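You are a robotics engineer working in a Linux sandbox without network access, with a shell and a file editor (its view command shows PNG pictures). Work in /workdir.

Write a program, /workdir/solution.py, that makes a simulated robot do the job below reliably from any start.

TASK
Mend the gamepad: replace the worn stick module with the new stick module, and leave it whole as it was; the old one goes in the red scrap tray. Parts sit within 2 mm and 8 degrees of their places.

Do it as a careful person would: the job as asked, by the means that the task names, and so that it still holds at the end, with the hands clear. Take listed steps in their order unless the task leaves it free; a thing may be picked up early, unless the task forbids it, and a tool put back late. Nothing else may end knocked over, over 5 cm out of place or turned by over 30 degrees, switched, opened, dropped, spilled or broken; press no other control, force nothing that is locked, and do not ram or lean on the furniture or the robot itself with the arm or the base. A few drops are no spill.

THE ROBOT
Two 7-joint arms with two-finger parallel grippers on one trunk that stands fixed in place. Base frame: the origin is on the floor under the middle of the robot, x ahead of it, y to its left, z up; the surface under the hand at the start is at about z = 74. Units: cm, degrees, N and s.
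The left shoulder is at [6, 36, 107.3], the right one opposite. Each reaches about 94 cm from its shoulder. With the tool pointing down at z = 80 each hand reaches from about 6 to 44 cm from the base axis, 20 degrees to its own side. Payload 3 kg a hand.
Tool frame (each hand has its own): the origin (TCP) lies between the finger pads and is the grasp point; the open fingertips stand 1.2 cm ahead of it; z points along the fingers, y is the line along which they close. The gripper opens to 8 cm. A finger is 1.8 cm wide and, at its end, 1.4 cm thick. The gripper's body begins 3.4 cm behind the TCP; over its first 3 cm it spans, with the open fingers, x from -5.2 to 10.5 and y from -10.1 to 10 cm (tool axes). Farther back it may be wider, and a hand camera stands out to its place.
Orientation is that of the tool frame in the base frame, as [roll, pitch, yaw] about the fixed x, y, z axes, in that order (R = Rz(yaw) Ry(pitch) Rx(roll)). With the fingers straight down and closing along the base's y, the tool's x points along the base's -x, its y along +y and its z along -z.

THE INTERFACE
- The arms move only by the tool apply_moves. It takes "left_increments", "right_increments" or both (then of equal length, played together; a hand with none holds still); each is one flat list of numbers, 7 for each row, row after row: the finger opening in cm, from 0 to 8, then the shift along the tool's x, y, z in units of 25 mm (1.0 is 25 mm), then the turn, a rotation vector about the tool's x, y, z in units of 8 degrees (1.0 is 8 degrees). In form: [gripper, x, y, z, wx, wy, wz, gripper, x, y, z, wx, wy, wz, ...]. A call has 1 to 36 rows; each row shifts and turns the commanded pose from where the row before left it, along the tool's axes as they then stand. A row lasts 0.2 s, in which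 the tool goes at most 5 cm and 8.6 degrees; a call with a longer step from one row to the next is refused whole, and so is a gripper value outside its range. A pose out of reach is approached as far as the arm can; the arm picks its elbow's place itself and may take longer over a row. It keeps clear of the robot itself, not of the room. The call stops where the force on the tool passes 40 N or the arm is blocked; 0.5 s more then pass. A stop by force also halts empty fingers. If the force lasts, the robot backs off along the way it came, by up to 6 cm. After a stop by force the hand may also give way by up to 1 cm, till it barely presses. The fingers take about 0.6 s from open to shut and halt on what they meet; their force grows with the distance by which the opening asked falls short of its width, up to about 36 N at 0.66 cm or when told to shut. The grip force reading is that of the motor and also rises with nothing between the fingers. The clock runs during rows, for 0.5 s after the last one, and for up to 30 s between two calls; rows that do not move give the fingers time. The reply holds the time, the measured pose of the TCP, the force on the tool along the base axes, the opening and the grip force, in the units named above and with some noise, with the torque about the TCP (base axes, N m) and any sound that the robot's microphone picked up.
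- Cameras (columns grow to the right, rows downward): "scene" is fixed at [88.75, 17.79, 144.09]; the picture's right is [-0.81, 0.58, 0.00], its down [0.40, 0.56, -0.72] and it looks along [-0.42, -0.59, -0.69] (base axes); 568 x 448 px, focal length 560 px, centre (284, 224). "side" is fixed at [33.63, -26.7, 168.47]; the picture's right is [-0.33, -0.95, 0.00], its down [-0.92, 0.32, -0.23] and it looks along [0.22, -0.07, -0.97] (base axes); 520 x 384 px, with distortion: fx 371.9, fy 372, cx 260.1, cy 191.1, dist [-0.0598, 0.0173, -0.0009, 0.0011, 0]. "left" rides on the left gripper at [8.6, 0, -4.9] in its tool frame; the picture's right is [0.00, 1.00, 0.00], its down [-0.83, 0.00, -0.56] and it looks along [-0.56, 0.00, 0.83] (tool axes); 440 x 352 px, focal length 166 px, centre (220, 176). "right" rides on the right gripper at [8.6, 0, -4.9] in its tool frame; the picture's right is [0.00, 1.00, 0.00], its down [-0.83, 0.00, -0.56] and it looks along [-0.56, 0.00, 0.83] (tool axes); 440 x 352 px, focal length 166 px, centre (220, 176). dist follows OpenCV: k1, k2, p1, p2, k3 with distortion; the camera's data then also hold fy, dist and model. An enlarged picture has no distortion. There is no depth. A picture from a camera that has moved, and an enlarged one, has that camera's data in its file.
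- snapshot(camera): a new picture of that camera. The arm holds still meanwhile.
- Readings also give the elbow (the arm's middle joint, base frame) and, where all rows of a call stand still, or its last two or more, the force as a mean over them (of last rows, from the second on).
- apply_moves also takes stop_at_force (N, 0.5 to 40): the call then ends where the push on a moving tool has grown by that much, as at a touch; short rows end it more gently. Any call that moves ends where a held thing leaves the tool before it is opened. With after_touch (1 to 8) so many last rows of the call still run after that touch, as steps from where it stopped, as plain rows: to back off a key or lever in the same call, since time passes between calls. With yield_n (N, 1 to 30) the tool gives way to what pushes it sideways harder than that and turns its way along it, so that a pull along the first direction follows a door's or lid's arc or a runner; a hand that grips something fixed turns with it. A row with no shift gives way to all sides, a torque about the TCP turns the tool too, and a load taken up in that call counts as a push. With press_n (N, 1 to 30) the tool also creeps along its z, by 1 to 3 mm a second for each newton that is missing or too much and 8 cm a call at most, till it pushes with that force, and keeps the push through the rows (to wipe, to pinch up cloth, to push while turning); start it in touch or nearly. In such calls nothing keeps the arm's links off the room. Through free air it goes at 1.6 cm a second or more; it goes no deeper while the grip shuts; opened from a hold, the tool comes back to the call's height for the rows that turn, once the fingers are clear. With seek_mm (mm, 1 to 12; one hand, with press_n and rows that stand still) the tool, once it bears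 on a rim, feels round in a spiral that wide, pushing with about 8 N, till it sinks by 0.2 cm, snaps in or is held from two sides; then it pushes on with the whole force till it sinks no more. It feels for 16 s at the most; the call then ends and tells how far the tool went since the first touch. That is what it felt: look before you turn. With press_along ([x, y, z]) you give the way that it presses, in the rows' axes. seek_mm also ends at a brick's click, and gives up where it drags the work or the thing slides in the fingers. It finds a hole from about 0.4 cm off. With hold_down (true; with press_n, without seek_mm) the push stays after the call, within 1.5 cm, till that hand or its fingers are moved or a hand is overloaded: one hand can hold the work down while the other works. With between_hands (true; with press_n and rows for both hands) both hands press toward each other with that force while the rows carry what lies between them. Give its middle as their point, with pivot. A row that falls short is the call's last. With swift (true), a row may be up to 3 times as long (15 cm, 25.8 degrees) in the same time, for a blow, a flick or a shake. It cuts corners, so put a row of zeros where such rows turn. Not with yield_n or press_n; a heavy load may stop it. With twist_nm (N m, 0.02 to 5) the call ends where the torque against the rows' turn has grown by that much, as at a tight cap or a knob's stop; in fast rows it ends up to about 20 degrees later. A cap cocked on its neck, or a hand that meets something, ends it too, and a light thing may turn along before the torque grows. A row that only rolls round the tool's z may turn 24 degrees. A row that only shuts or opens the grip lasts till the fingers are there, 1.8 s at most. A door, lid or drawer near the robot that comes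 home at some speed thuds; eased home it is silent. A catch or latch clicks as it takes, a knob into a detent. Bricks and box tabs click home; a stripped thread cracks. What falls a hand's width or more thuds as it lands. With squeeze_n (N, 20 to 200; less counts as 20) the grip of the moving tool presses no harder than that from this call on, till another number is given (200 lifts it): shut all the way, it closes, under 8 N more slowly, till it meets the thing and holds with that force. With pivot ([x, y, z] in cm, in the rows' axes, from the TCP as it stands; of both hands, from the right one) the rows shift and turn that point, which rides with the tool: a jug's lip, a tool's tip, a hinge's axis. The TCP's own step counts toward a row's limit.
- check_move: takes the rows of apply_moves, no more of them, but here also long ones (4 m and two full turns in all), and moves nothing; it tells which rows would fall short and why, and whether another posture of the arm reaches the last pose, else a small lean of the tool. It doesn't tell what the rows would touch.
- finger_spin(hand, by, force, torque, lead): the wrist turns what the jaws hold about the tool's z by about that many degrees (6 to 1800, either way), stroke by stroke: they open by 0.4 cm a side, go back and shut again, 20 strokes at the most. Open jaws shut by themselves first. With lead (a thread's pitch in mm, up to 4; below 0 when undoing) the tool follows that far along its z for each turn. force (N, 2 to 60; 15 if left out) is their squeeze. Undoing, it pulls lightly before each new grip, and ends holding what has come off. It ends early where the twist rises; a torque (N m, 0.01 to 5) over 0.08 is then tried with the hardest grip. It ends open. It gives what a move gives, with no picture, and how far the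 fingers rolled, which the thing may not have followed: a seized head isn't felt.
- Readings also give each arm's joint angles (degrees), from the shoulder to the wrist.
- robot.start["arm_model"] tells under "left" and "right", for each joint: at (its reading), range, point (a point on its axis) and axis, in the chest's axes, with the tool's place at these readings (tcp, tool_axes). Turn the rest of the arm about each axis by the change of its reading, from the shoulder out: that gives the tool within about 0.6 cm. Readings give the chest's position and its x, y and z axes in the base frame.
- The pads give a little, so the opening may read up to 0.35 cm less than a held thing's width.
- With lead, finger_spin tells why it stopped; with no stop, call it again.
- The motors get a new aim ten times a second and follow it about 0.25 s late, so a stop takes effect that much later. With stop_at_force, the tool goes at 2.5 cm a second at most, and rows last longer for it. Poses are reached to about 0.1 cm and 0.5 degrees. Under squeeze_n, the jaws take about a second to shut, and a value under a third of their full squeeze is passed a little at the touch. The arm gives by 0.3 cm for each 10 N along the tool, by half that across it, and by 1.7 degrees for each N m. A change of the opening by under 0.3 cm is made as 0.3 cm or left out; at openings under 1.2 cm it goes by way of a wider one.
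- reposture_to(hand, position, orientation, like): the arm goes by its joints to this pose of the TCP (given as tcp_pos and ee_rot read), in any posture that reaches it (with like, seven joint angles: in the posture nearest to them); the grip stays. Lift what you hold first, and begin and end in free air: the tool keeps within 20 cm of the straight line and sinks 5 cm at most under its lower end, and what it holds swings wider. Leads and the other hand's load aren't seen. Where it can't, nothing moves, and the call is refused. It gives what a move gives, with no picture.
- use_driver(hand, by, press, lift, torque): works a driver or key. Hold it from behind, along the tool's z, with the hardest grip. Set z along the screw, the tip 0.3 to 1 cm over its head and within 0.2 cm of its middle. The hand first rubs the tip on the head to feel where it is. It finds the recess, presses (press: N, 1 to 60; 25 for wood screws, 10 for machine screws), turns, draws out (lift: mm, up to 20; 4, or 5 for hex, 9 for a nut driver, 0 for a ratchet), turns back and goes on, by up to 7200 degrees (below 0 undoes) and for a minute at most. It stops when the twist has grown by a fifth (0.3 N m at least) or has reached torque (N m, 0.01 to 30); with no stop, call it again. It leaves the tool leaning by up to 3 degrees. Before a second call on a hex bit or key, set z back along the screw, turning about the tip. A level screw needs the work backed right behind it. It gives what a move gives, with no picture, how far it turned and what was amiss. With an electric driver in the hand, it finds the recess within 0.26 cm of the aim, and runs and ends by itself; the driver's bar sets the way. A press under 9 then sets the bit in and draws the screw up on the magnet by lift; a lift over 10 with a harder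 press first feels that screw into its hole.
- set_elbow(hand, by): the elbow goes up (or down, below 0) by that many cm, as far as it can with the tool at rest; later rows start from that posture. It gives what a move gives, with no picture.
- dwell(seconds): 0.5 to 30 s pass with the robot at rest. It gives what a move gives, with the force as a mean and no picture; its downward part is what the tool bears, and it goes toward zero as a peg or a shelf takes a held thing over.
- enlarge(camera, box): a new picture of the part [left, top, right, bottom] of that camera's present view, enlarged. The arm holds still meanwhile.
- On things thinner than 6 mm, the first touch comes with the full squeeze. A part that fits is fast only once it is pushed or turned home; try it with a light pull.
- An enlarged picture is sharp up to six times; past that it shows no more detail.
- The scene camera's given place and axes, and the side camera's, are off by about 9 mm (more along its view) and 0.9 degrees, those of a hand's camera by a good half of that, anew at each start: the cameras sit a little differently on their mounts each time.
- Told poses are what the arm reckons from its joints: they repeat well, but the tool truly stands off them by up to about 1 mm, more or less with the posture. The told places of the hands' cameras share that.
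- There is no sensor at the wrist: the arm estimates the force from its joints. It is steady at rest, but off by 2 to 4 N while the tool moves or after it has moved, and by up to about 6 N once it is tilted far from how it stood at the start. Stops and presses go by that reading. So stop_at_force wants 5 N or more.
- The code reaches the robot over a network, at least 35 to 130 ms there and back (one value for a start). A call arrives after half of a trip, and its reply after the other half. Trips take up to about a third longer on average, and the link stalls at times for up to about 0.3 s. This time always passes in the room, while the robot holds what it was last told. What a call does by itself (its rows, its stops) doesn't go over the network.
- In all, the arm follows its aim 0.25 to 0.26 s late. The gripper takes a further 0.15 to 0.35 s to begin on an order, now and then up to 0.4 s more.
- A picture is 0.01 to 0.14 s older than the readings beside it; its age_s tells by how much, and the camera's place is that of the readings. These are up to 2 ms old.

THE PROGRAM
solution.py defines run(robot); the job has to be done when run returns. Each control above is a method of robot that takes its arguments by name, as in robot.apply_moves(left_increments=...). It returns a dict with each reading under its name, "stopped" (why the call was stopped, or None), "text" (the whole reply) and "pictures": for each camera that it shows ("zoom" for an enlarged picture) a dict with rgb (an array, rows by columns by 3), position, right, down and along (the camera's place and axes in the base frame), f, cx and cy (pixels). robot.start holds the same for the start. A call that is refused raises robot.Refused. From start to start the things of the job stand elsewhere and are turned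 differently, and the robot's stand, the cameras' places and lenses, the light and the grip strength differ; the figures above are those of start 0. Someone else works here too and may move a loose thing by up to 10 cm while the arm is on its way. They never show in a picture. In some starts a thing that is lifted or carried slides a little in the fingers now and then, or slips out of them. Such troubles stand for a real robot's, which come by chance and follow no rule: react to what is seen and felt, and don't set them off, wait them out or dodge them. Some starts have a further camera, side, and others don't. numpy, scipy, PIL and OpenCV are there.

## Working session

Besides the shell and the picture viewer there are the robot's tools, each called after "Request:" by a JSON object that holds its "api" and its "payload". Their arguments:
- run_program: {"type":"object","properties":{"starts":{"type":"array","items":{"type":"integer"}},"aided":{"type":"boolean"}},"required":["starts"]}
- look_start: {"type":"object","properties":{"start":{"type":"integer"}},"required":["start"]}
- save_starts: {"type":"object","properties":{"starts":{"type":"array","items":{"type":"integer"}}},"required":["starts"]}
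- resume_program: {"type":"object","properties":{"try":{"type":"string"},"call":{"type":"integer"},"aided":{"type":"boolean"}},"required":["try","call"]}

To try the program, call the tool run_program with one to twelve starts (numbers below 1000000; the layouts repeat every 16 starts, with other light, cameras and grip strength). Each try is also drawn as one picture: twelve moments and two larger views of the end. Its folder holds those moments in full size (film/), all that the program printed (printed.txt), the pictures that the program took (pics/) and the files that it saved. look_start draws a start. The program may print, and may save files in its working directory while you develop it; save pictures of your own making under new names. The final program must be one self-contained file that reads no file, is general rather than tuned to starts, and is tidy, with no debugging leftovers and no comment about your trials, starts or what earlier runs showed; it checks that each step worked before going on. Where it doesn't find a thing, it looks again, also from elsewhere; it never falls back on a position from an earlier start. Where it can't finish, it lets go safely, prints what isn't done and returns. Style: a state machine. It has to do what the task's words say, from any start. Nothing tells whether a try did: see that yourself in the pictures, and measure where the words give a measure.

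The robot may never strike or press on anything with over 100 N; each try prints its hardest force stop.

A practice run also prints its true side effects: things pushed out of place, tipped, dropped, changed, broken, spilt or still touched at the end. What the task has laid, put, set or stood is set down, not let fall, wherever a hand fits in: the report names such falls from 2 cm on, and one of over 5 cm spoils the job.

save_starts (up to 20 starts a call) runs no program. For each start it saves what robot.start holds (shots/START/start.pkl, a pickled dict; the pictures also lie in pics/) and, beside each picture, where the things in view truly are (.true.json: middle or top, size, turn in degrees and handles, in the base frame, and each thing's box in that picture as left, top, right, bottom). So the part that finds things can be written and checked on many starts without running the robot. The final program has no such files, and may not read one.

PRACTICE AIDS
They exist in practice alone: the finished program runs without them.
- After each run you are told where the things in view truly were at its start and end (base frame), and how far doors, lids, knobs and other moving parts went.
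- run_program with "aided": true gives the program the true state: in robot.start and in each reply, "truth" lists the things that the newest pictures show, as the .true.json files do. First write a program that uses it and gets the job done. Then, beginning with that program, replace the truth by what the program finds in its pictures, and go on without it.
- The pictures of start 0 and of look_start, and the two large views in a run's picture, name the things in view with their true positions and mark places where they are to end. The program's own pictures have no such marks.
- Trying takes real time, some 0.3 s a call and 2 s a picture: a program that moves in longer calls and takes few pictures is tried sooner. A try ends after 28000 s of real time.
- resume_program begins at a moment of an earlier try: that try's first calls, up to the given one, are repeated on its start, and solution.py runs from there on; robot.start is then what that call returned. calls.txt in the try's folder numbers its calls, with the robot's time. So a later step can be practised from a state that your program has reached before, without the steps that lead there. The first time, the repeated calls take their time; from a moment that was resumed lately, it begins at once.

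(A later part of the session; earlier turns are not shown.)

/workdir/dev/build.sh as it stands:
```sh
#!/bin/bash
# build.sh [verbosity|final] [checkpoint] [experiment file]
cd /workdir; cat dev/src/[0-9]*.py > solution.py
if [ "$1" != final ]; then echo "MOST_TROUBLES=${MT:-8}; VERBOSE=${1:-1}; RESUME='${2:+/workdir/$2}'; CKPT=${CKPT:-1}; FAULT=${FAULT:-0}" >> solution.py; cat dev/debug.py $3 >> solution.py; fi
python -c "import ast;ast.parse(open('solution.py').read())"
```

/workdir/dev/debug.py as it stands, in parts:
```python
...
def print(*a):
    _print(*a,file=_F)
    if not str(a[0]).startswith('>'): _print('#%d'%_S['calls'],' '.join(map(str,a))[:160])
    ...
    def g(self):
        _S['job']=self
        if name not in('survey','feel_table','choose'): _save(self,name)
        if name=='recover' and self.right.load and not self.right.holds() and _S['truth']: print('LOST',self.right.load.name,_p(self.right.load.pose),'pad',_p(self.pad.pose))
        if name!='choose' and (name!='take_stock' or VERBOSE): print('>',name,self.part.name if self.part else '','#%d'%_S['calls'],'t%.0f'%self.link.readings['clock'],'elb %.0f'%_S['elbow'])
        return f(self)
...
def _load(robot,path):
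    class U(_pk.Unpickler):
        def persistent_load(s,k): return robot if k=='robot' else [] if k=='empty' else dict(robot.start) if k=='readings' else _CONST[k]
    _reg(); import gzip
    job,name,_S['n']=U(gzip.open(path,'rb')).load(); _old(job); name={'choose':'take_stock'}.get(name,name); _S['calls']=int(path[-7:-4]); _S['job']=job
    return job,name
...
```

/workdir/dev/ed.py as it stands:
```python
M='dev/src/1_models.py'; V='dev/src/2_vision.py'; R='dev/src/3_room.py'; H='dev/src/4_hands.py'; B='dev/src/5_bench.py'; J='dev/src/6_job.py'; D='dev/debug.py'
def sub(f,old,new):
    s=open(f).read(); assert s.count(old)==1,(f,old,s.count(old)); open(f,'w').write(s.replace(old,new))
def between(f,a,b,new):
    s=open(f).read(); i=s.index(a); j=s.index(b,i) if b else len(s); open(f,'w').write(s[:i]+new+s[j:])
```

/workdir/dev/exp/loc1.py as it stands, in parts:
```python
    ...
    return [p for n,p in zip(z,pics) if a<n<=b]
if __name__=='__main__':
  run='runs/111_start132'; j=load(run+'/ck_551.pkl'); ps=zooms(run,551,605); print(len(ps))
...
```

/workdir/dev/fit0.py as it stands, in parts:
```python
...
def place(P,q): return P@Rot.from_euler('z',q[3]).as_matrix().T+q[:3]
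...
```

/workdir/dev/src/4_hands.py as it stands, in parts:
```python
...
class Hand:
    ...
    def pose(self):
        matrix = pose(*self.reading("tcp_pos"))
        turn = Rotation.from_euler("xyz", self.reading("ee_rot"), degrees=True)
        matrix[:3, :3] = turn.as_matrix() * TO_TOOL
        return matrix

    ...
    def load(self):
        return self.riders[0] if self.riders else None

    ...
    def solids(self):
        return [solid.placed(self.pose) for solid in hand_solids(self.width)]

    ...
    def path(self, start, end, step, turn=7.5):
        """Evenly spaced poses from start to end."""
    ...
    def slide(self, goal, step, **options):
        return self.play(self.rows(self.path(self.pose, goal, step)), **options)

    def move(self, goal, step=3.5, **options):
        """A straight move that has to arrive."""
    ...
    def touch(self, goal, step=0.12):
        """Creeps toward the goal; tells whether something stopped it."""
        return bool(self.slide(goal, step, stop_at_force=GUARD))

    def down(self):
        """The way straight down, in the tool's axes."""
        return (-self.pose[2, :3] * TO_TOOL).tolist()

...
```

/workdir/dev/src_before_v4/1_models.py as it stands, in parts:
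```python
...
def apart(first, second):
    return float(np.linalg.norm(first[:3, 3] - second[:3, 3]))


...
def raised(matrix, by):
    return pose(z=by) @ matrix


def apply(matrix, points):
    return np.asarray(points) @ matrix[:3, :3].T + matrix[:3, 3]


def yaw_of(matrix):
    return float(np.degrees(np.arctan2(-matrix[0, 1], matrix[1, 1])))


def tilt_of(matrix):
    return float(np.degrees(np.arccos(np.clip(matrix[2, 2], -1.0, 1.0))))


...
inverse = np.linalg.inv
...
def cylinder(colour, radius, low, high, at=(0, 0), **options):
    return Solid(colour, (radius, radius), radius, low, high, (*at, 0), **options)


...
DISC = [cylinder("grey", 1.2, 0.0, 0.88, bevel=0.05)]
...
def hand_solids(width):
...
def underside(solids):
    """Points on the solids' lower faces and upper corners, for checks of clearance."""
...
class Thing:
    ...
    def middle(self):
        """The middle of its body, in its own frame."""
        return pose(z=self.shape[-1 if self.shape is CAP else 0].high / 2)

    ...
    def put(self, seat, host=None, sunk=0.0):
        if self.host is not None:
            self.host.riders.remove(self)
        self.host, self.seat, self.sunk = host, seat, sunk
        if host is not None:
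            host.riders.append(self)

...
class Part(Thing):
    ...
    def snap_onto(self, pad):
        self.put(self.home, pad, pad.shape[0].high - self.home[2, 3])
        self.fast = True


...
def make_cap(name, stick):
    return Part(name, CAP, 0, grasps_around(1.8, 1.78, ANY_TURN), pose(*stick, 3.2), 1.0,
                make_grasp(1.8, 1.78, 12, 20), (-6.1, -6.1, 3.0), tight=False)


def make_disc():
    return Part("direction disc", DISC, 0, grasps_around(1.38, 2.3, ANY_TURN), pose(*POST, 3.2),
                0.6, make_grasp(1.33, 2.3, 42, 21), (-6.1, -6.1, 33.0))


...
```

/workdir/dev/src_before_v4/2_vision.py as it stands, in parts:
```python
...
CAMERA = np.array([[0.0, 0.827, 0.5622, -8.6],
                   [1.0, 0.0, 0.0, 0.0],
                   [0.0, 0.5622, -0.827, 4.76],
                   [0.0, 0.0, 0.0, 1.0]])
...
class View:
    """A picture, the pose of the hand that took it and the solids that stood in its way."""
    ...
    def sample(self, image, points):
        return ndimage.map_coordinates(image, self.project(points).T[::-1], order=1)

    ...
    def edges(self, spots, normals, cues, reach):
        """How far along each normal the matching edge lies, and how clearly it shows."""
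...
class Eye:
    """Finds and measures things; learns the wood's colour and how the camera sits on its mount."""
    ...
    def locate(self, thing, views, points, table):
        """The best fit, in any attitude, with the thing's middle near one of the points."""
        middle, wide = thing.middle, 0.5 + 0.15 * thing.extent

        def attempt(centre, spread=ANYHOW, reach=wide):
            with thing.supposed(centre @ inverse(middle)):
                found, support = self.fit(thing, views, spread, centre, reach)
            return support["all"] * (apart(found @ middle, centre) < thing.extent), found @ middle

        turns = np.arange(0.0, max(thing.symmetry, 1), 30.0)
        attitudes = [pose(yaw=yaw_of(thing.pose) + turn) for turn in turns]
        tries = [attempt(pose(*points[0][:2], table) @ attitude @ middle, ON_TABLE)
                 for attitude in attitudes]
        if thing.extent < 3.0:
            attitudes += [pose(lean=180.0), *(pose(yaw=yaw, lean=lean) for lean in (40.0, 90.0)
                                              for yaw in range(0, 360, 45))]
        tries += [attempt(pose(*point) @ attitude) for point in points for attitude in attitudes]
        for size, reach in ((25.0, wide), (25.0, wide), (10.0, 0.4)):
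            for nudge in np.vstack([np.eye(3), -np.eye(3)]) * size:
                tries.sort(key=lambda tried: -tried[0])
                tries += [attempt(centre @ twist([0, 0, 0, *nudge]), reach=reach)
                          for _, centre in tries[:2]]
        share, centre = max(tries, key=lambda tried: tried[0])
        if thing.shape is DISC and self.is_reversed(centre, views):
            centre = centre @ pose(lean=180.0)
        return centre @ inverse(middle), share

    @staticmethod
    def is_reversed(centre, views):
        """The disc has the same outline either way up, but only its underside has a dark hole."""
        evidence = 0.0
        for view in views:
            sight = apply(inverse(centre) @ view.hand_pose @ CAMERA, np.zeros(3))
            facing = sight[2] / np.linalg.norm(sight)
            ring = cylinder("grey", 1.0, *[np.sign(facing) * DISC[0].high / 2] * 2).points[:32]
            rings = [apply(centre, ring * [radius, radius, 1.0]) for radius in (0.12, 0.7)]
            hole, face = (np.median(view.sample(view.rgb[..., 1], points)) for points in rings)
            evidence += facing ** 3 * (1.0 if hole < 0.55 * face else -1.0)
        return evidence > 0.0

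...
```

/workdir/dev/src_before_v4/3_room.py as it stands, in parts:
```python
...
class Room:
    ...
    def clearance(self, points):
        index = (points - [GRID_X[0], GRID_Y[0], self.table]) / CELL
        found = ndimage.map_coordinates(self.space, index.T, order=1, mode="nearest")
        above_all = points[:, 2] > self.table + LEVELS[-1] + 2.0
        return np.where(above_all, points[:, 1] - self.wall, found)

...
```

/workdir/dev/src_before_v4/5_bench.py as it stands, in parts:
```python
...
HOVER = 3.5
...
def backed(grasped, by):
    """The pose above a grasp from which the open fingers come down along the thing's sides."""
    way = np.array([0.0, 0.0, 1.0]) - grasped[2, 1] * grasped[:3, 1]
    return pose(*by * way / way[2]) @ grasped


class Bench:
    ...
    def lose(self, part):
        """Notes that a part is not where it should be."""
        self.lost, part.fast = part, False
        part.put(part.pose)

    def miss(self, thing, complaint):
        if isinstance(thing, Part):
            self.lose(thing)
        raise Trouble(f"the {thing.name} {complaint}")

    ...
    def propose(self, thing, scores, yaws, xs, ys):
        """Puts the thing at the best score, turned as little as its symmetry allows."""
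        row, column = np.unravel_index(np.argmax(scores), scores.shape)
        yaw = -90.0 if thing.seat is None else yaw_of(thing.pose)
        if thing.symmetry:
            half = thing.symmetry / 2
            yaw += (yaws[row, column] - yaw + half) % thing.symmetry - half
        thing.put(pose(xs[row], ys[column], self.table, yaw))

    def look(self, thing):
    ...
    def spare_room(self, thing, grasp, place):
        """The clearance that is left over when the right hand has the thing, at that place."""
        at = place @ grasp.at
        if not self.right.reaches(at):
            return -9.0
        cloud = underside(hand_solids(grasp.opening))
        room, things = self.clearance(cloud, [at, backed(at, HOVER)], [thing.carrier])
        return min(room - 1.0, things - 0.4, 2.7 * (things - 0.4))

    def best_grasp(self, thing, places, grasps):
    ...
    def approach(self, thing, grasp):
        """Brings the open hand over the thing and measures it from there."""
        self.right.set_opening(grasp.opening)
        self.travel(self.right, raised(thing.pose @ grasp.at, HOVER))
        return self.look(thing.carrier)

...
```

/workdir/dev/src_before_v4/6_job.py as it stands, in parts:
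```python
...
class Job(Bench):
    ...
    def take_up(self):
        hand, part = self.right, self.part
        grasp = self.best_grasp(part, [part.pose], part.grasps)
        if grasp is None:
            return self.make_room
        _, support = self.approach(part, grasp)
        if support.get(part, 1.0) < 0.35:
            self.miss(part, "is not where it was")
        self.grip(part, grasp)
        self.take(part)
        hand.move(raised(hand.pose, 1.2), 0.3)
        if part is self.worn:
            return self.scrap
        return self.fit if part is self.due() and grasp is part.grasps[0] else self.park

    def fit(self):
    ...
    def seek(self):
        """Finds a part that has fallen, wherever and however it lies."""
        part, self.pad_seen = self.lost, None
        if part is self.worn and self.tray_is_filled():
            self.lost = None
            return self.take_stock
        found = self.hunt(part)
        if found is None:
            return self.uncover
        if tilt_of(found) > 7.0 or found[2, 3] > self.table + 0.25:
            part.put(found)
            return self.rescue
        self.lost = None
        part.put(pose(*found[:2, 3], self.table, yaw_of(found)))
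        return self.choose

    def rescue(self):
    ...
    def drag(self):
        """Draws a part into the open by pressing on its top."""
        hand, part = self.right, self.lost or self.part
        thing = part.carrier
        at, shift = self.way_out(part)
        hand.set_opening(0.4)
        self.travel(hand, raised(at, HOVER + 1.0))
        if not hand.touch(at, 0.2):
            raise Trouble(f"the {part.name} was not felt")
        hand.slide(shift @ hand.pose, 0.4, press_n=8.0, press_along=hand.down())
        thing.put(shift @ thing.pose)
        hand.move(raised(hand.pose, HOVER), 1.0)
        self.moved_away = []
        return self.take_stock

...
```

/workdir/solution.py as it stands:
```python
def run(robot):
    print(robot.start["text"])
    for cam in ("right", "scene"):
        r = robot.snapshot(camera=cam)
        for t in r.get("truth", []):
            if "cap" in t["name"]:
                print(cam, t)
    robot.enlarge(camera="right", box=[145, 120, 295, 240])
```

Request:
{"api": "resume_program", "payload": {"try": "runs/128_start319", "call": 627, "aided": true}}

```text
start 319: the program ran to its end; ended at 872 s after 3 calls; force stops 1, the hardest at 40 N; side effects: none; picture: runs/131_start319/film.png
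truly, at the start (base frame, cm): gamepad shell middle [51.7, -30.6, 75.9], turned -117.0 degrees; stick module middle [57.0, -14.7, 76.0], turned -91.0 degrees; faceplate middle [53.4, -31.5, 76.8], turned -117.0 degrees; thumb cap middle [53.5, -29.4, 78.1], turned -117.0 degrees; thumb cap middle [51.7, -32.7, 78.1], turned -117.0 degrees; direction disc middle [56.2, -27.5, 77.7], turned -117.0 degrees; red scrap tray top [45.0, -9.5, 74.4], turned 90.0 degrees; blue plug middle [47.4, 2.6, 74.6], turned -90.0 degrees; blue plug middle [47.4, 7.4, 74.6], turned -90.0 degrees; red scrap tray middle [45.0, -9.5, 75.0], turned -90.0 degrees; orange plug middle [47.4, 13.6, 74.5], turned -90.0 degrees; blue lead middle [36.2, 5.0, 74.3]; pink parts holder middle [57.0, -14.7, 74.5], turned -91.0 degrees; orange plug middle [47.4, 18.4, 74.5], turned -90.0 degrees; orange lead middle [36.2, 16.0, 74.3]; green plug middle [47.7, 24.6, 74.6], turned -90.0 degrees
truly, at the end (base frame, cm): gamepad shell middle [50.9, -32.9, 75.9], turned -93.0 degrees; faceplate middle [52.9, -33.0, 76.8], turned -93.0 degrees; thumb cap middle [52.1, -31.0, 78.1], turned -93.0 degrees; thumb cap middle [69.3, -30.8, 74.9], turned -148.0 degrees; direction disc middle [53.7, -28.2, 77.7], turned -93.0 degrees; worn stick module middle [45.0, -9.3, 75.8], turned -123.0 degrees; red scrap tray top [45.0, -9.5, 74.4], turned 90.0 degrees; pink parts holder middle [56.9, -14.7, 74.5], turned -91.0 degrees; gamepad leaflet middle [81.3, -29.8, 87.3], turned -93.0 degrees; red scrap tray middle [45.0, -9.5, 75.0], turned -90.0 degrees; blue plug middle [47.4, 2.6, 74.6], turned -90.0 degrees; green lead middle [36.2, 27.0, 74.3]; lens brush middle [37.0, 49.0, 78.4], turned -90.0 degrees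; blue plug middle [47.4, 7.4, 74.6], turned -90.0 degrees; orange lead middle [36.2, 16.0, 74.3]; green plug middle [47.7, 29.4, 74.6], turned -90.0 degrees
clock: 872.0
left_tcp_pos: [30.07, 29.94, 108.34]
left_ee_rot: [179.7, 0.0, 119.6]
left_force: [3.0, -0.2, -0.8]
left_ft_torque: [0.01, 0.54, -0.06]
left_width: 7.99
left_finger_force: 0.0
left_joint angles: [14.3, -60.2, 0.0, 164.0, -0.2, 75.9, -46.1]
left_elbow: [-16.61, 41.7, 130.2]
right_tcp_pos: [67.22, -24.1, 75.57]
right_ee_rot: [179.8, 19.9, -179.9]
right_force: [1.1, 0.1, 0.4]
right_ft_torque: [0.03, 0.04, 0.08]
right_width: 0.35
right_finger_force: 0.1
right_joint angles: [23.1, 41.8, -8.6, 119.4, 20.2, 0.0, -2.6]
right_elbow: [31.4, -26.5, 125.42]
right joints allow a turn about the tool's z of: [160.0, -280.0]
chest position: [-0.01, 0.0, 107.3]
chest axes: [[1.0, 0.0, 0.0], [0.0, 1.0, -0.0001], [0.0, 0.0001, 1.0]]
stops so far: 1, the hardest at 40 N
stopped in row 28 (right hand): the force on the tool passed its limit at 40 N (the readings are from after the stop); the commanded pose is now the measured one
right {'name': 'thumb cap', 'centre': [52.1, -31.0, 78.1], 'size': [2.1, 2.1, 1.7], 'yaw': -93.0, 'tilt': 0, 'foot_top_z': [77.2, 78.9]}
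right {'name': 'thumb cap', 'centre': [69.3, -30.8, 74.9], 'size': [2.1, 2.1, 1.7], 'yaw': -148.0, 'tilt': 180, 'foot_top_z': [74.0, 75.7]}
scene {'name': 'thumb cap', 'centre': [52.1, -31.0, 78.1], 'size': [2.1, 2.1, 1.7], 'yaw': -93.0, 'tilt': 0, 'foot_top_z': [77.2, 78.9]}
scene {'name': 'thumb cap', 'centre': [69.3, -30.8, 74.9], 'size': [2.1, 2.1, 1.7], 'yaw': -148.0, 'tilt': 180, 'foot_top_z': [74.0, 75.7]}
```

```bash
cd /workdir; dev/build.sh 1; cp solution.py /tmp/sol_dbg.py; ls runs/129_start319/ck_* | tail -8; sed -n 94,125p dev/debug.py; cat > dev/exp/room319.py <<'EOF'
import sys,os,pickle,numpy as np
os.chdir('/tmp'); sys.path.insert(0,'/tmp')
import sol_dbg as S
from sol_dbg import *
class R: start=pickle.load(open('/workdir/shots/200/start.pkl','rb'))
import glob
job,name=S._load(R,sorted(glob.glob('/workdir/runs/129_start319/ck_*'))[-6])
print(name,[ (t.name,t.host.name if isinstance(t.host,Thing) else None,np.round(t.pose[:3,3],1)) for t in job.things])
cap=job.covers[0]
for x in (69.0,69.5,70.1,70.5):
    cap.put(pose(x,-34.2,job.table,-92))
    sp=[job.spare_room(cap,g,cap.pose) for g in cap.grasps]
    k=int(np.argmax(sp)); g=cap.grasps[k]; at=cap.pose@g.at
    cloud=underside(hand_solids(g.opening)); pts=apply(at,cloud); c=job.room.clearance(pts)
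    print(x,'own',job.room.clearance(cap.solids()[0].points).min().round(2),'best',np.round(sp[k],2),'yaw',round(yaw_of(at)),'tilt',round(tilt_of(at)),'worst pt',cloud[np.argmin(c)].round(1),c.min().round(2),job.clearance(cloud,[at],[cap]).round(2))
    print(np.round(sp,1))
j=np.argmin(abs(GRID_Y+34.2)); i=np.argmin(abs(GRID_X-68)); print(GRID_X[i:i+14],job.room.height[i:i+14,j])
EOF
python dev/exp/room319.py 2>&1 | tail -20
```

```text
runs/129_start319/ck_680.pkl
runs/129_start319/ck_689.pkl
runs/129_start319/ck_708.pkl
runs/129_start319/ck_727.pkl
runs/129_start319/ck_739.pkl
runs/129_start319/ck_765.pkl
runs/129_start319/ck_775.pkl
runs/129_start319/ck_791.pkl
_CONST=dict(SHELL=SHELL,PLATE=PLATE,DISC=DISC,CAP=CAP,HOLDER=HOLDER,TRAY=TRAY)
_G=globals()
def _reg():
    m=_ty.ModuleType(Job.__module__); m.__dict__.update(_G); _sys.modules[Job.__module__]=m
def _save(job,name):
    if not CKPT: return
    class P(_pk.Pickler):
        def persistent_id(s,o):
            if o is job.link.robot: return 'robot'
            if o is job.survey_views and name!='calibrate': return 'empty'
            if o is job.link.readings: return 'readings'
            for k,v in _CONST.items():
                if o is v: return k
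    _reg()
    import gzip
    with gzip.open('ck_%03d.pkl'%_S['calls'],'wb',compresslevel=1) as f: P(f).dump((job,name,_S['n']))
def _old(job):
    job.link.still=False; job.__dict__.setdefault('felt',[]); job.__dict__.setdefault('moved_away',[]); job.plate=job.covers[-1]
    if hasattr(job,'grasp'): job.right.grasp=job.grasp; job.left.grasp=None; job.lost=None; del job.grasp; job.covers[-1].grasps=make_plate().grasps
def _load(robot,path):
    class U(_pk.Unpickler):
        def persistent_load(s,k): return robot if k=='robot' else [] if k=='empty' else dict(robot.start) if k=='readings' else _CONST[k]
    _reg(); import gzip
    job,name,_S['n']=U(gzip.open(path,'rb')).load(); _old(job); name={'choose':'take_stock'}.get(name,name); _S['calls']=int(path[-7:-4]); _S['job']=job
    return job,name
def truth(job,*names):
    r=job.link.call('snapshot',camera='scene')
    for t in r.get('truth',[]):
        if any(n in t['name'] for n in names): print('     T',t['name'],t.get('centre'),t.get('yaw'),t.get('tilt'),t.get('foot_top_z'))
def run(robot):
    if RESUME:
        job,name=_load(robot,RESUME)
Traceback (most recent call last):
  File "/workdir/dev/exp/room319.py", line 7, in <module>
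    job,name=S._load(R,sorted(glob.glob('/workdir/runs/129_start319/ck_*'))[-6])
             ~~~~~~~^^^^^^^^^^^^^^^^^^^^^^^^^^^^^^^^^^^^^^^^^^^^^^^^^^^^^^^^^^^^
  File "/tmp/sol_dbg.py", line 1926, in _load
    job,name,_S['n']=U(gzip.open(path,'rb')).load(); _old(job); name={'choose':'take_stock'}.get(name,name); _S['calls']=int(path[-7:-4]); _S['job']=job
                     ~~~~~~~~~~~~~~~~~~~~~~~~~~~~^^
ModuleNotFoundError: No module named '<run_path>'
```

```bash
cd /workdir; sed -i "s|^import glob|import glob; sys.modules['<run_path>']=S|" dev/exp/room319.py; python dev/exp/room319.py 2>&1 | tail -20
```

```text
#708 fit [('gamepad', None, array([ 53.6, -32.9,  74.1])), ('holder', None, array([ 57.2, -14. ,  74.1])), ('scrap tray', None, array([45.2, -9.5, 74.1])), ('new mod
#708 69.0 own 1.71 best -0.4 yaw -2 tilt 20 worst pt [ 1.  -3.2 -1.2] 1.27 [1.27 0.25]
#708 [-1.2 -1.2 -1.2 -1.2 -1.2 -1.2 -1.  -9.  -1.2 -9.  -1.2 -1.2 -1.2 -1.2 -1.2 -1.2 -1.2 -1.2 -0.4 -9.  -1.2 -9.  -9.  -9. ]
#708 69.5 own 1.21 best -0.15 yaw -2 tilt 20 worst pt [ 1.  -3.2 -1.2] 0.85 [0.85 0.63]
#708 [-1.2 -1.2 -1.2 -1.2 -1.2 -1.2 -1.2 -9.  -1.2 -9.  -1.2 -1.2 -1.2 -1.2 -1.2 -1.2 -1.2 -1.2 -0.1 -9.  -1.2 -9.  -9.  -9. ]
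#708 70.1 own 0.61 best -0.66 yaw -2 tilt 20 worst pt [ 1.   3.2 -1.2] 0.34 [0.34 0.94]
#708 [-1.2 -1.2 -1.2 -1.2 -1.2 -1.2 -1.2 -9.  -1.2 -9.  -1.2 -1.2 -1.2 -1.2 -1.2 -1.2 -1.2 -1.2 -0.7 -9.  -1.2 -9.  -9.  -9. ]
#708 70.5 own 0.21 best -0.99 yaw -2 tilt 20 worst pt [ 1.  -1.7 -1.2] 0.01 [0.01 1.2 ]
#708 [-1.2 -1.2 -1.2 -1.2 -1.2 -1.2 -1.2 -9.  -1.2 -9.  -1.2 -1.2 -1.2 -1.2 -1.2 -1.2 -1.2 -1.2 -1.  -9.  -1.2 -9.  -9.  -9. ]
#708 [68.  68.5 69.  69.5 70.  70.5 71.  71.5 72.  72.5 73.  73.5 74.  74.5] [0.   0.   0.   0.   0.   0.   0.   0.   1.52 2.54 3.57 4.59 5.62 6.64]
```

```bash
cd /workdir; python - <<'EOF'
exec(open('dev/ed.py').read())
sub(V,'''        if thing.shape is DISC and self.is_reversed(centre, views):
''','''        if thing.shape is DISC and self.is_reversed(thing, centre, views):
''')
sub(V,'''    def is_reversed(centre, views):
        """The disc has the same outline either way up, but only its underside has a dark hole."""
''','''    def is_reversed(part, centre, views):
        """Whether a round part is the other way up; only its underside has a dark hole."""
''')
sub(V,'''            ring = cylinder("grey", 1.0, *[np.sign(facing) * DISC[0].high / 2] * 2).points[:32]
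''','''            ring = cylinder("grey", 1.0, *[np.sign(facing) * part.middle[2, 3]] * 2).points[:32]
''')
sub(B,'''        """Puts the thing at the best score, turned as little as its symmetry allows."""
        row, column = np.unravel_index(np.argmax(scores), scores.shape)
        yaw = -90.0 if thing.seat is None else yaw_of(thing.pose)
        if thing.symmetry:
            half = thing.symmetry / 2
            yaw += (yaws[row, column] - yaw + half) % thing.symmetry - half
        thing.put(pose(xs[row], ys[column], self.table, yaw))
''','''        """Puts the thing at the best score."""
        row, column = np.unravel_index(np.argmax(scores), scores.shape)
        self.stand(thing, xs[row], ys[column], yaws[row, column])

    def stand(self, thing, x, y, yaw):
        """Notes that the thing stands there, having turned as little as its symmetry allows."""
        before, half = -90.0 if thing.seat is None else yaw_of(thing.pose), thing.symmetry / 2
        turn = (yaw - before + half) % thing.symmetry - half if thing.symmetry else 0.0
        thing.put(pose(x, y, self.table, before + turn))
''')
sub(B,'''        """The clearance that is left over when the right hand has the thing, at that place."""
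''','''        """The clearance left over when the right hand has the thing there; at -1 it would touch."""
''')
sub(B,'''        room, things = self.clearance(cloud, [at, backed(at, HOVER)], [thing.carrier])
        return min(room - 1.0, things - 0.4, 2.7 * (things - 0.4))
''','''        spare = self.clearance(cloud, [at, backed(at, HOVER)], [thing.carrier]) - [1.0, 0.4]
        return np.where(spare > 0.0, spare, spare * [0.8, 2.7]).min()
''')
sub(J,'''        part.put(pose(*found[:2, 3], self.table, yaw_of(found)))
        return self.choose
''','''        self.stand(part, *found[:2, 3], yaw_of(found))
        return self.choose
''')
sub(J,'''        _, support = self.approach(part, grasp)
        if support.get(part, 1.0) < 0.35:
            self.miss(part, "is not where it was")
''','''        view, support = self.approach(part, grasp)
        if support.get(part, 1.0) < 0.35:
            self.miss(part, "is not where it was")
        if not part.symmetry and self.eye.is_reversed(part, part.pose @ part.middle, [view]):
            self.miss(part, "lies upside down")
''')
sub(J,'''        """Draws a part into the open by pressing on its top."""
''','''        """Draws a part into the open by pressing on its top, for as long as that bears the hand."""
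''')
sub(J,'''        hand.slide(shift @ hand.pose, 0.4, press_n=8.0, press_along=hand.down())
        thing.put(shift @ thing.pose)
        hand.move(raised(hand.pose, HOVER), 1.0)
        self.moved_away = []
''','''        count = int(apart(pose(), shift) / 1.5) + 1
        step, top = pose(*shift[:3, 3] / count), self.table + 2.0 * part.middle[2, 3]
        for _ in range(count):
            hand.slide(step @ hand.pose, 0.4, press_n=8.0, press_along=hand.down())
            if apply(hand.pose, hand.cloud())[:, 2].min() < top - 0.5:
                break
            thing.put(step @ thing.pose)
        hand.move(raised(hand.pose, HOVER), 1.0)
        if thing is part:
            self.lose(part)
        self.moved_away = []
''')
EOF
dev/build.sh final; awk 'length>100{print FILENAME": "FNR}' solution.py; cp solution.py /tmp/sol_fin.py
cat > dev/exp/rev.py <<'EOF'
"""hole/face ratio in close pictures of single round parts on the table"""
import sys,glob,json,numpy as np
sys.path.insert(0,'/tmp')
from sol_fin import *
from PIL import Image
from multiprocessing import Pool
def one(run):
    out=[]
    for p in sorted(glob.glob(run+'/pics/*_zoom.json')):
        j=json.load(open(p))
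        if j['f']<850: continue
        im=np.asarray(Image.open(p.replace('.json','.png')).convert('RGB'))
        cam=np.eye(4); cam[:3,:3]=np.array([j['right'],j['down'],j['along']]).T; cam[:3,3]=j['position']
        hp=cam@inverse(CAMERA)
        if not 77.5<hp[2,3]<80.5: continue
        f=im.astype(float); edges=np.array([f[60:250,5:25].mean((0,1)),f[60:250,-25:-5].mean((0,1))])
        if not (edges[:,0]>edges[:,2]*1.25).all() or edges[:,0].min()<50: continue
        c=f[190:215,205:235].mean((0,1))
        part=make_cap('cap',(0,0)) if c[1]>c[0]*1.25 and c[2]>c[0]*1.15 else make_disc() if abs(c[0]-c[2])<0.25*c[0] else None
        if part is None: continue
        eye=Eye(); v=View(eye,dict(rgb=im,f=j['f'],cx=j['cx'],cy=j['cy']),hp,[])
        ray=cam[:3,:3]@[(220-j['cx'])/j['f'],(176-j['cy'])/j['f'],1]; q=cam[:3,3]+ray*(74.05+part.middle[2,3]-cam[2,3])/ray[2]
        part.put(pose(*q[:2],74.05))
        found,sup=eye.fit(part,[v],(2,2,0.5,0,0,0),reach=1.0)
        if sup['all']<0.55: continue
        centre=found@part.middle
        ring=cylinder('grey',1.0,*[part.middle[2,3]]*2).points[:32]
        h,fa=(np.median(v.sample(v.rgb[...,1],apply(centre,ring*[r,r,1]))) for r in(0.12,0.7))
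        out.append((p[5:-10],part.name,round(sup['all'],2),round(float(h/fa),2),bool(eye.is_reversed(part,centre,[v]))))
    return out
if __name__=='__main__':
    runs=sorted(glob.glob('runs/11[58]_*')+glob.glob('runs/12[478]_*')+glob.glob('runs/1[01][0-9]_*'))
    res=sum(Pool(4).map(one,sorted(set(runs))),[])
    for name in('cap','direction disc'):
        r=np.array([x[3] for x in res if x[1]==name and '128_start319' not in x[0]]); print(name,len(r),np.percentile(r,[0,1,5,50,95,100]))
    print([x for x in res if x[3]<0.8 and '128_start319' not in x[0]])
    print([x[2:4] for x in res if '128_start319' in x[0]])
EOF
time python dev/exp/rev.py
```

```text
cap 332 [0.94   0.9462 0.99   1.03   1.06   1.09  ]
direction disc 244 [0.9   0.94  0.96  1.015 1.28  1.37 ]
[]
[(np.float64(0.75), 0.49), (np.float64(0.77), 0.5), (np.float64(0.77), 0.46), (np.float64(0.76), 0.51), (np.float64(0.76), 0.45), (np.float64(0.79), 0.5), (np.float64(0.75), 0.4), (np.float64(0.76), 0.52), (np.float64(0.76), 0.44), (np.float64(0.77), 0.48), (np.float64(0.77), 0.53), (np.float64(0.78), 0.48), (np.float64(0.75), 0.43), (np.float64(0.76), 0.51), (np.float64(0.77), 0.5), (np.float64(0.77), 0.52), (np.float64(0.75), 0.39), (np.float64(0.77), 0.53), (np.float64(0.79), 0.43), (np.float64(0.76), 0.48), (np.float64(0.77), 0.5), (np.float64(0.77), 0.52), (np.float64(0.76), 0.49), (np.float64(0.76), 0.5), (np.float64(0.76), 0.43), (np.float64(0.77), 0.52), (np.float64(0.75), 0.33), (np.float64(0.75), 0.52), (np.float64(0.75), 0.38), (np.float64(1.0), 0.99), (np.float64(0.76), 0.52), (np.float64(0.76), 0.51), (np.float64(0.75), 0.52), (np.float64(0.74), 0.36), (np.float64(0.76), 0.52), (np.float64(0.73), 0.27), (np.float64(0.77), 0.51), (np.float64(0.76), 0.39), (np.float64(0.75), 0.5), (np.float64(0.76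), 0.32), (np.float64(0.77), 0.51), (np.float64(1.0), 1.06), (np.float64(0.91), 1.27), (np.float64(0.9), 0.98), (np.float64(1.0), 1.07), (np.float64(1.0), 0.98), (np.float64(0.69), 1.06), (np.float64(0.71), 0.99), (np.float64(0.77), 0.66), (np.float64(0.77), 0.48), (np.float64(0.76), 0.52), (np.float64(0.75), 0.49), (np.float64(0.77), 0.47), (np.float64(0.75), 0.42), (np.float64(0.76), 0.53), (np.float64(0.73), 0.35), (np.float64(0.77), 0.53)]
real	0m10.951s
user	0m16.687s
sys	0m0.649s
```

```bash
cd /workdir; sed -i 's/hole < 0.55 \* face/hole < 0.75 * face/' dev/src/2_vision.py
cat > dev/exp/e91.py <<'EOF'


def experiment(job):
    cap = job.covers[0]
    for part in job.covers[1:]:
        part.snap_onto(job.pad)
    job.pad.put(pose(52.9, -33.0, job.table, -93.0)); job.pad_seen = None
    cap.put(pose(*CAP_AT, job.table, -93.0)); cap.fast = False
    job.right.opening = min(job.right.width, 8.0); job.part = cap
    job.clear_hands = getattr(job, FIRST)
    job.run()
EOF
dev/build.sh 1 runs/129_start319/ck_708.pkl dev/exp/e91.py; echo "CAP_AT=(69.3,-30.8); FIRST='take_stock'" >> solution.py
```

```text
(no output)
```

Request:
{"api": "resume_program", "payload": {"try": "runs/128_start319", "call": 643, "aided": true}}

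```text
start 319: the program ran to its end; ended at 1350 s after 347 calls; force stops 1, the hardest at 40 N; side effects: none; picture: runs/132_start319/film.png
truly, at the start (base frame, cm): gamepad shell middle [51.7, -30.6, 75.9], turned -117.0 degrees; stick module middle [57.0, -14.7, 76.0], turned -91.0 degrees; faceplate middle [53.4, -31.5, 76.8], turned -117.0 degrees; thumb cap middle [53.5, -29.4, 78.1], turned -117.0 degrees; thumb cap middle [51.7, -32.7, 78.1], turned -117.0 degrees; direction disc middle [56.2, -27.5, 77.7], turned -117.0 degrees; red scrap tray top [45.0, -9.5, 74.4], turned 90.0 degrees; blue plug middle [47.4, 2.6, 74.6], turned -90.0 degrees; blue plug middle [47.4, 7.4, 74.6], turned -90.0 degrees; red scrap tray middle [45.0, -9.5, 75.0], turned -90.0 degrees; orange plug middle [47.4, 13.6, 74.5], turned -90.0 degrees; blue lead middle [36.2, 5.0, 74.3]; pink parts holder middle [57.0, -14.7, 74.5], turned -91.0 degrees; orange plug middle [47.4, 18.4, 74.5], turned -90.0 degrees; orange lead middle [36.2, 16.0, 74.3]; green plug middle [47.7, 24.6, 74.6], turned -90.0 degrees
truly, at the end (base frame, cm): gamepad shell middle [51.7, -30.4, 75.9], turned -118.0 degrees; faceplate middle [53.5, -31.4, 76.8], turned -118.0 degrees; thumb cap middle [53.6, -29.3, 78.1], turned -118.0 degrees; thumb cap middle [51.8, -32.6, 78.1], turned 40.0 degrees; direction disc middle [56.3, -27.4, 77.7], turned -118.0 degrees; worn stick module middle [45.0, -9.3, 75.8], turned -123.0 degrees; red scrap tray top [45.0, -9.5, 74.4], turned 90.0 degrees; pink parts holder middle [56.9, -14.7, 74.5], turned -91.0 degrees; gamepad leaflet middle [81.3, -29.8, 87.3], turned -93.0 degrees; green lead middle [36.2, 27.0, 74.3]; red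 scrap tray middle [45.0, -9.5, 75.0], turned -90.0 degrees; lens brush middle [37.0, 49.0, 78.4], turned -90.0 degrees; orange lead middle [36.2, 16.0, 74.3]; green plug middle [47.7, 29.4, 74.6], turned -90.0 degrees; green plug middle [47.7, 24.6, 74.6], turned -90.0 degrees; small spray bottle middle [44.0, 49.5, 79.3], turned -90.0 degrees
#764 take_up: the right cap lies upside down
```

```bash
cd /workdir; grep -v "^   f[0-9]* fit gamepad" runs/132_start319/log.txt | cut -c1-170
```

```text
> take_stock right cap #708 t890 elb 99
> take_up right cap #710 t892 elb 22
   f75 fit right cap (69.78 -30.82 74.09 y-93.0 t0.0) d [-0.    0.48  0.  ] [ 0.  0. -0.] right 0.71 all 0.71 T[-0.5  0.  -0. ] y-148.0 t180 
> park right cap #731 t920 elb 21
   f76 HAND right cap (69.82 -30.84 75.26 y-93.0 t0.2) d [-0.02  0.04  0.01] [0.2 0.1 0. ] right 0.60 all 0.60 T[-0.5  0.  -0.1] y-148.0 t179 
   f77 HAND right cap (70.12 -30.83 75.17 y-92.9 t5.4) d [-0.04  0.34 -0.08] [5.4 0.4 0.2] right 0.66 all 0.66 T[-0.7  0.  -0. ] y-148.0 t179 
   f78 HAND right cap (70.72 -30.90 74.90 y-93.0 t1.4) d [0.   0.77 0.12] [-1.4  0.   0. ] right 0.32 all 0.32 T[-1.4  0.1  0.2] y-148.0 t179 
   f79 HAND right cap (69.46 -30.77 74.57 y-92.9 t4.9) d [-0.06  0.07 -0.32] [4.9 0.4 0.1] right 0.39 all 0.39 T[-0.1 -0.   0.6] y-148.0 t179 
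   f80 HAND right cap (70.23 -30.83 75.14 y-92.8 t6.5) d [-0.05 -0.09 -0.09] [6.5 0.5 0.2] right 0.66 all 0.66 T[-0.8  0.   0. ] y-148.0 t179 
   f81 fit right cap (62.16 -23.28 74.09 y-92.5 t0.0) d [-0.06 -0.09  0.  ] [ 0.  0. -0.] right 0.70 all 0.70 T[-0.5 -0.  -0. ] y-148.0 t179 
> take_stock right cap #742 t934 elb 21
> take_up right cap #755 t950 elb 21
   f82 fit right cap (61.84 -23.04 74.09 y-92.5 t0.0) d [-0.23 -0.32  0.  ] [0. 0. 0.] right 0.80 all 0.80 T[-0.1 -0.3 -0. ] y-148.0 t179 
take_up: the right cap lies upside down
> recover right cap #764 t962 elb 21
> take_stock right cap #766 t966 elb 21
> seek right cap #766 t966 elb 21
   f84 fit holder (56.62 -14.32 74.09 y-90.8 t0.0) d [ 0.35 -0.59  0.  ] [0.  0.  0.7] holde 0.44 all 0.35 T[ 0.3 -0.4 -0.4] y-91.0 t0 
   f85 fit scrap tray (45.15 -9.34 74.09 y-90.2 t0.0) d [-0.2  -0.02  0.  ] [ 0.   0.  -0.1] scrap 0.63 all 0.42 T[-0.1 -0.2  0.1] y-90.0 t0 
   blobs [ 61.86 -23.23  75.43] [ 75.52 -25.95  79.47]
   f87 fit holder (57.07 -13.97 74.09 y-91.7 t0.0) d [-0.02 -0.15  0.  ] [ 0.   0.  -0.2] holde 0.72 all 0.45 T[-0.2 -0.7 -0.4] y-91.0 t0 
   f88 fit scrap tray (45.17 -9.54 74.09 y-90.1 t0.0) d [0. 0. 0.] [0. 0. 0.] all 0.00 T[-0.2  0.   0.1] y-90.0 t0 
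   blobs [ 61.84 -23.27  75.3 ]
   f89 LOCATE right cap [[ 61.84 -23.27  75.3 ]] (61.85 -23.26 75.82 y-0.0 t179.8) 1.00 T[-0.2 -0.  -0.1] y-148.0 t179 cpu 2
> rescue right cap #803 t1013 elb 19
   GRIP [ 29  32 -13 135   8 -11  11] right cap hand (61.51 -23.26 75.74 y-0.0 t25.1) rel (0.34 -0.00 0.08 y-0.0 t155.0) w 1.78 spare 0.25
   #835 r [40.94, -24.21, 75.49] [179.8, -51.7, -60.1] F [2.5, 0.0, 2.6] w 1.86 E [ 22 -22 132]  {} stopped in row 15 (right hand): TOUCH
> seek right cap #837 t1068 elb 19
   f91 fit holder (57.04 -14.64 74.09 y-90.9 t0.0) d [ 0.65 -0.15  0.  ] [0.  0.  0.5] holde 0.69 all 0.69 T[-0.1 -0.1 -0.4] y-91.0 t0 
   f92 fit scrap tray (44.95 -9.57 74.09 y-89.9 t0.0) d [ 0.03 -0.21  0.  ] [0.  0.  0.2] scrap 0.44 all 0.44 T[0.  0.1 0.1] y-90.0 t0 
   blobs [ 41.13 -24.68  75.19]
   f94 fit holder (57.04 -14.64 74.09 y-90.9 t0.0) d [0. 0. 0.] [0. 0. 0.] all 0.00 T[-0.1 -0.1 -0.4] y-91.0 t0 
   f95 fit scrap tray (45.17 -9.54 74.09 y-90.1 t0.0) d [0. 0. 0.] [0. 0. 0.] all 0.00 T[-0.2  0.   0.1] y-90.0 t0 
   blobs [ 41.09 -24.72  75.19]
   f96 LOCATE right cap [[ 41.09 -24.72  75.19]] (40.72 -24.03 75.03 y119.9 t89.8) 0.98 T[-0.1 -0.  -0. ] y30.0 t90 cpu 2
> rescue right cap #883 t1126 elb 16
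   GRIP [  20   12   -6  153   59   31 -163] right cap hand (41.33 -25.22 75.97 y119.9 t25.3) rel (0.82 0.45 1.34 y30.0 t65.0) w 1.78 spare 0.13
   #910 r [40.31, -24.22, 75.81] [-179.7, -52.2, -60.0] F [2.2, -0.1, 3.9] w 1.78 E [ 22 -22 132]  {} stopped in row 12 (right hand): TOUCH
> seek right cap #912 t1172 elb 16
   f98 fit holder (57.05 -14.66 74.09 y-91.2 t0.0) d [0.03 0.01 0.  ] [ 0.   0.  -0.2] holde 0.68 all 0.68 T[-0.2 -0.  -0.4] y-91.0 t0 
   f99 fit scrap tray (45.02 -9.61 74.09 y-88.8 t0.0) d [ 0.07 -0.15  0.  ] [0.  0.  1.3] scrap 0.43 all 0.43 T[-0.   0.1  0.1] y-90.0 t0 
   blobs [ 40.52 -24.42  75.22]
   f101 fit holder (57.05 -14.66 74.09 y-91.2 t0.0) d [0. 0. 0.] [0. 0. 0.] all 0.00 T[-0.2 -0.  -0.4] y-91.0 t0 
   f102 fit scrap tray (45.17 -9.54 74.09 y-90.1 t0.0) d [0. 0. 0.] [0. 0. 0.] all 0.00 T[-0.2  0.   0.1] y-90.0 t0 
   blobs [ 40.5  -24.49  75.13]
   f103 LOCATE right cap [[ 40.5  -24.49  75.13]] (40.52 -24.48 74.09 y179.9 t1.0) 1.00 T[-0.1 -0.  -0. ] y99.0 t0 cpu 2
> take_up right cap #962 t1234 elb 16
   f104 fit right cap (40.50 -24.50 74.09 y-59.8 t0.0) d [ 0.   -0.03  0.  ] [ 0.  0. -0.] right 1.00 all 1.00 T[-0.1 -0.  -0. ] y99.0 t0 
> fit right cap #977 t1256 elb 16
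   f106 HAND right cap (51.85 -34.82 79.07 y-92.9 t0.4) d [ 0.07 -0.06 -0.  ] [-0.1 -0.2 -0. ] right 1.00 all 1.00 T[-0.1  0.  -0.1] y66.0 t1 
   #988 r [52.02, -34.73, 79.1] [-179.6, 0.5, -93.2] F [-5.0, -1.6, 21.1] w 1.76 E [ 24 -33 134]  {'press_n': 20.0} heard: snap
> take_stock right cap #993 t1276 elb 16
> return_pad right cap #1004 t1289 elb 16
> take_stock right cap #1028 t1320 elb 16
> inspect right cap #1038 t1330 elb 16
   f110 fit scrap tray (45.17 -9.51 74.09 y-90.2 t0.0) d [-0.03 -0.    0.  ] [ 0.   0.  -0.1] scrap 0.87 all 0.87 T[-0.2  0.   0.1] y-90.0 t0 
> withdraw right cap #1054 t1348 elb 16
```

```bash
cd /workdir; dev/build.sh 1 runs/129_start319/ck_708.pkl dev/exp/e91.py; echo "CAP_AT=(70.2,-34.2); FIRST='drag'" >> solution.py
```

```text
(no output)
```

Request:
{"api": "resume_program", "payload": {"try": "runs/128_start319", "call": 620, "aided": true}}

```text
start 319: the program ran to its end; ended at 1048 s after 159 calls; force stops 0; side effects: none; picture: runs/133_start319/film.png
truly, at the start (base frame, cm): gamepad shell middle [51.7, -30.6, 75.9], turned -117.0 degrees; stick module middle [57.0, -14.7, 76.0], turned -91.0 degrees; faceplate middle [53.4, -31.5, 76.8], turned -117.0 degrees; thumb cap middle [53.5, -29.4, 78.1], turned -117.0 degrees; thumb cap middle [51.7, -32.7, 78.1], turned -117.0 degrees; direction disc middle [56.2, -27.5, 77.7], turned -117.0 degrees; red scrap tray top [45.0, -9.5, 74.4], turned 90.0 degrees; blue plug middle [47.4, 2.6, 74.6], turned -90.0 degrees; blue plug middle [47.4, 7.4, 74.6], turned -90.0 degrees; red scrap tray middle [45.0, -9.5, 75.0], turned -90.0 degrees; orange plug middle [47.4, 13.6, 74.5], turned -90.0 degrees; blue lead middle [36.2, 5.0, 74.3]; pink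 parts holder middle [57.0, -14.7, 74.5], turned -91.0 degrees; orange plug middle [47.4, 18.4, 74.5], turned -90.0 degrees; orange lead middle [36.2, 16.0, 74.3]; green plug middle [47.7, 24.6, 74.6], turned -90.0 degrees
truly, at the end (base frame, cm): gamepad shell middle [51.8, -30.4, 75.9], turned -118.0 degrees; stick module middle [53.6, -29.2, 76.8], turned -118.0 degrees; faceplate middle [53.5, -31.3, 76.8], turned -118.0 degrees; thumb cap middle [53.6, -29.2, 78.1], turned -118.0 degrees; thumb cap middle [51.8, -32.6, 78.1], turned -177.0 degrees; direction disc middle [56.3, -27.4, 77.7], turned -118.0 degrees; worn stick module middle [45.0, -9.3, 75.8], turned -123.0 degrees; red scrap tray top [45.0, -9.5, 74.4], turned 90.0 degrees; pink parts holder middle [56.9, -14.7, 74.5], turned -91.0 degrees; gamepad leaflet middle [81.3, -29.8, 87.3], turned -93.0 degrees; green lead middle [36.2, 27.0, 74.3]; red scrap tray middle [45.0, -9.5, 75.0], turned -90.0 degrees; lens brush middle [37.0, 49.0, 78.4], turned -90.0 degrees; orange lead middle [36.2, 16.0, 74.3]; green plug middle [47.7, 29.4, 74.6], turned -90.0 degrees; green plug middle [47.7, 24.6, 74.6], turned -90.0 degrees
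#708 drag: the hand has no room at the right cap
```

```bash
cd /workdir; grep -v "^   f[0-9]* fit \(gamepad\|holder\|scrap\)\|blobs" runs/133_start319/log.txt | cut -c1-170;  dev/build.sh 1 runs/129_start319/ck_708.pkl dev/exp/e91.py; echo "CAP_AT=(70.2,-34.2); FIRST='take_up'" >> solution.py
```

```text
> drag right cap #708 t832 elb 99
drag: the hand has no room at the right cap
> recover right cap #708 t832 elb 99
> take_stock right cap #709 t851 elb 19
> take_up right cap #719 t862 elb 18
   f75 fit right cap (70.23 -34.21 74.09 y-93.0 t0.0) d [0.01 0.03 0.  ] [ 0.  0. -0.] right 0.99 all 0.99 T[-0.1  0.  -0. ] y-151.0 t0 
> park right cap #741 t891 elb 18
   f76 HAND right cap (70.31 -34.34 75.32 y-93.1 t1.3) d [0.09 0.07 0.01] [ 1.3 -0.3 -0.1] right 0.93 all 0.93 T[-0.2  0.  -0.1] y-151.0 t0 
   f77 fit right cap (62.83 -37.31 74.09 y-47.8 t0.0) d [ 0.04 -0.07  0.  ] [0. 0. 0.] right 1.00 all 1.00 T[-0.1  0.  -0. ] y-106.0 t0 
> take_stock right cap #756 t909 elb 13
> take_up right cap #767 t922 elb 13
   f78 fit right cap (62.82 -37.32 74.09 y-47.8 t0.0) d [-0.   -0.02  0.  ] [0. 0. 0.] right 1.00 all 1.00 T[-0.1  0.  -0. ] y-106.0 t0 
> fit right cap #785 t947 elb 13
   f80 HAND right cap (51.92 -34.73 79.03 y-93.0 t0.2) d [0. 0. 0.] [ 0. -0.  0.] right 1.00 all 1.00 T[-0.1  0.  -0.1] y-151.0 t0 
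   #799 r [51.99, -34.86, 79.25] [179.7, 0.2, -92.8] F [0.8, 1.0, 3.3] w 1.76 E [ 24 -33 134]  {} stopped in row 13 (right hand): TOUCH
   #800 r [51.98, -34.8, 79.12] [179.8, 0.2, -92.8] F [-4.9, 0.4, 20.5] w 1.76 E [ 24 -33 134]  {'press_n': 20.0} heard: snap
> take_stock right cap #805 t973 elb 13
> return_pad right cap #816 t986 elb 13
   #836 r [53.66, -31.32, 76.23] [179.6, -0.1, -118.6] F [1.2, 1.3, 0.7] w 6.59 E [ 27 -31 132]  {} stopped in row 11 (right hand): TOUCH
> take_stock right cap #840 t1016 elb 13
> inspect right cap #850 t1027 elb 13
> withdraw right cap #866 t1045 elb 13
```

Request:
{"api": "resume_program", "payload": {"try": "runs/128_start319", "call": 620, "aided": true}}

```text
start 319: the program ran to its end; ended at 1010 s after 142 calls; force stops 0; side effects: none; picture: runs/134_start319/film.png
truly, at the start (base frame, cm): gamepad shell middle [51.7, -30.6, 75.9], turned -117.0 degrees; stick module middle [57.0, -14.7, 76.0], turned -91.0 degrees; faceplate middle [53.4, -31.5, 76.8], turned -117.0 degrees; thumb cap middle [53.5, -29.4, 78.1], turned -117.0 degrees; thumb cap middle [51.7, -32.7, 78.1], turned -117.0 degrees; direction disc middle [56.2, -27.5, 77.7], turned -117.0 degrees; red scrap tray top [45.0, -9.5, 74.4], turned 90.0 degrees; blue plug middle [47.4, 2.6, 74.6], turned -90.0 degrees; blue plug middle [47.4, 7.4, 74.6], turned -90.0 degrees; red scrap tray middle [45.0, -9.5, 75.0], turned -90.0 degrees; orange plug middle [47.4, 13.6, 74.5], turned -90.0 degrees; blue lead middle [36.2, 5.0, 74.3]; pink parts holder middle [57.0, -14.7, 74.5], turned -91.0 degrees; orange plug middle [47.4, 18.4, 74.5], turned -90.0 degrees; orange lead middle [36.2, 16.0, 74.3]; green plug middle [47.7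, 24.6, 74.6], turned -90.0 degrees
truly, at the end (base frame, cm): gamepad shell middle [51.9, -30.3, 75.9], turned -118.0 degrees; faceplate middle [53.6, -31.3, 76.8], turned -118.0 degrees; thumb cap middle [53.7, -29.2, 78.1], turned -118.0 degrees; thumb cap middle [52.0, -32.5, 78.1], turned -176.0 degrees; direction disc middle [56.4, -27.3, 77.7], turned -118.0 degrees; worn stick module middle [45.0, -9.3, 75.8], turned -123.0 degrees; red scrap tray top [45.0, -9.5, 74.4], turned 90.0 degrees; pink parts holder middle [56.9, -14.7, 74.5], turned -91.0 degrees; gamepad leaflet middle [81.3, -29.8, 87.3], turned -93.0 degrees; green lead middle [36.2, 27.0, 74.3]; red scrap tray middle [45.0, -9.5, 75.0], turned -90.0 degrees; lens brush middle [37.0, 49.0, 78.4], turned -90.0 degrees; orange lead middle [36.2, 16.0, 74.3]; green plug middle [47.7, 29.4, 74.6], turned -90.0 degrees; green plug middle [47.7, 24.6, 74.6], turned -90.0 degrees; small spray bottle middle [44.0, 49.5, 79.3], turned -90.0 degrees
```

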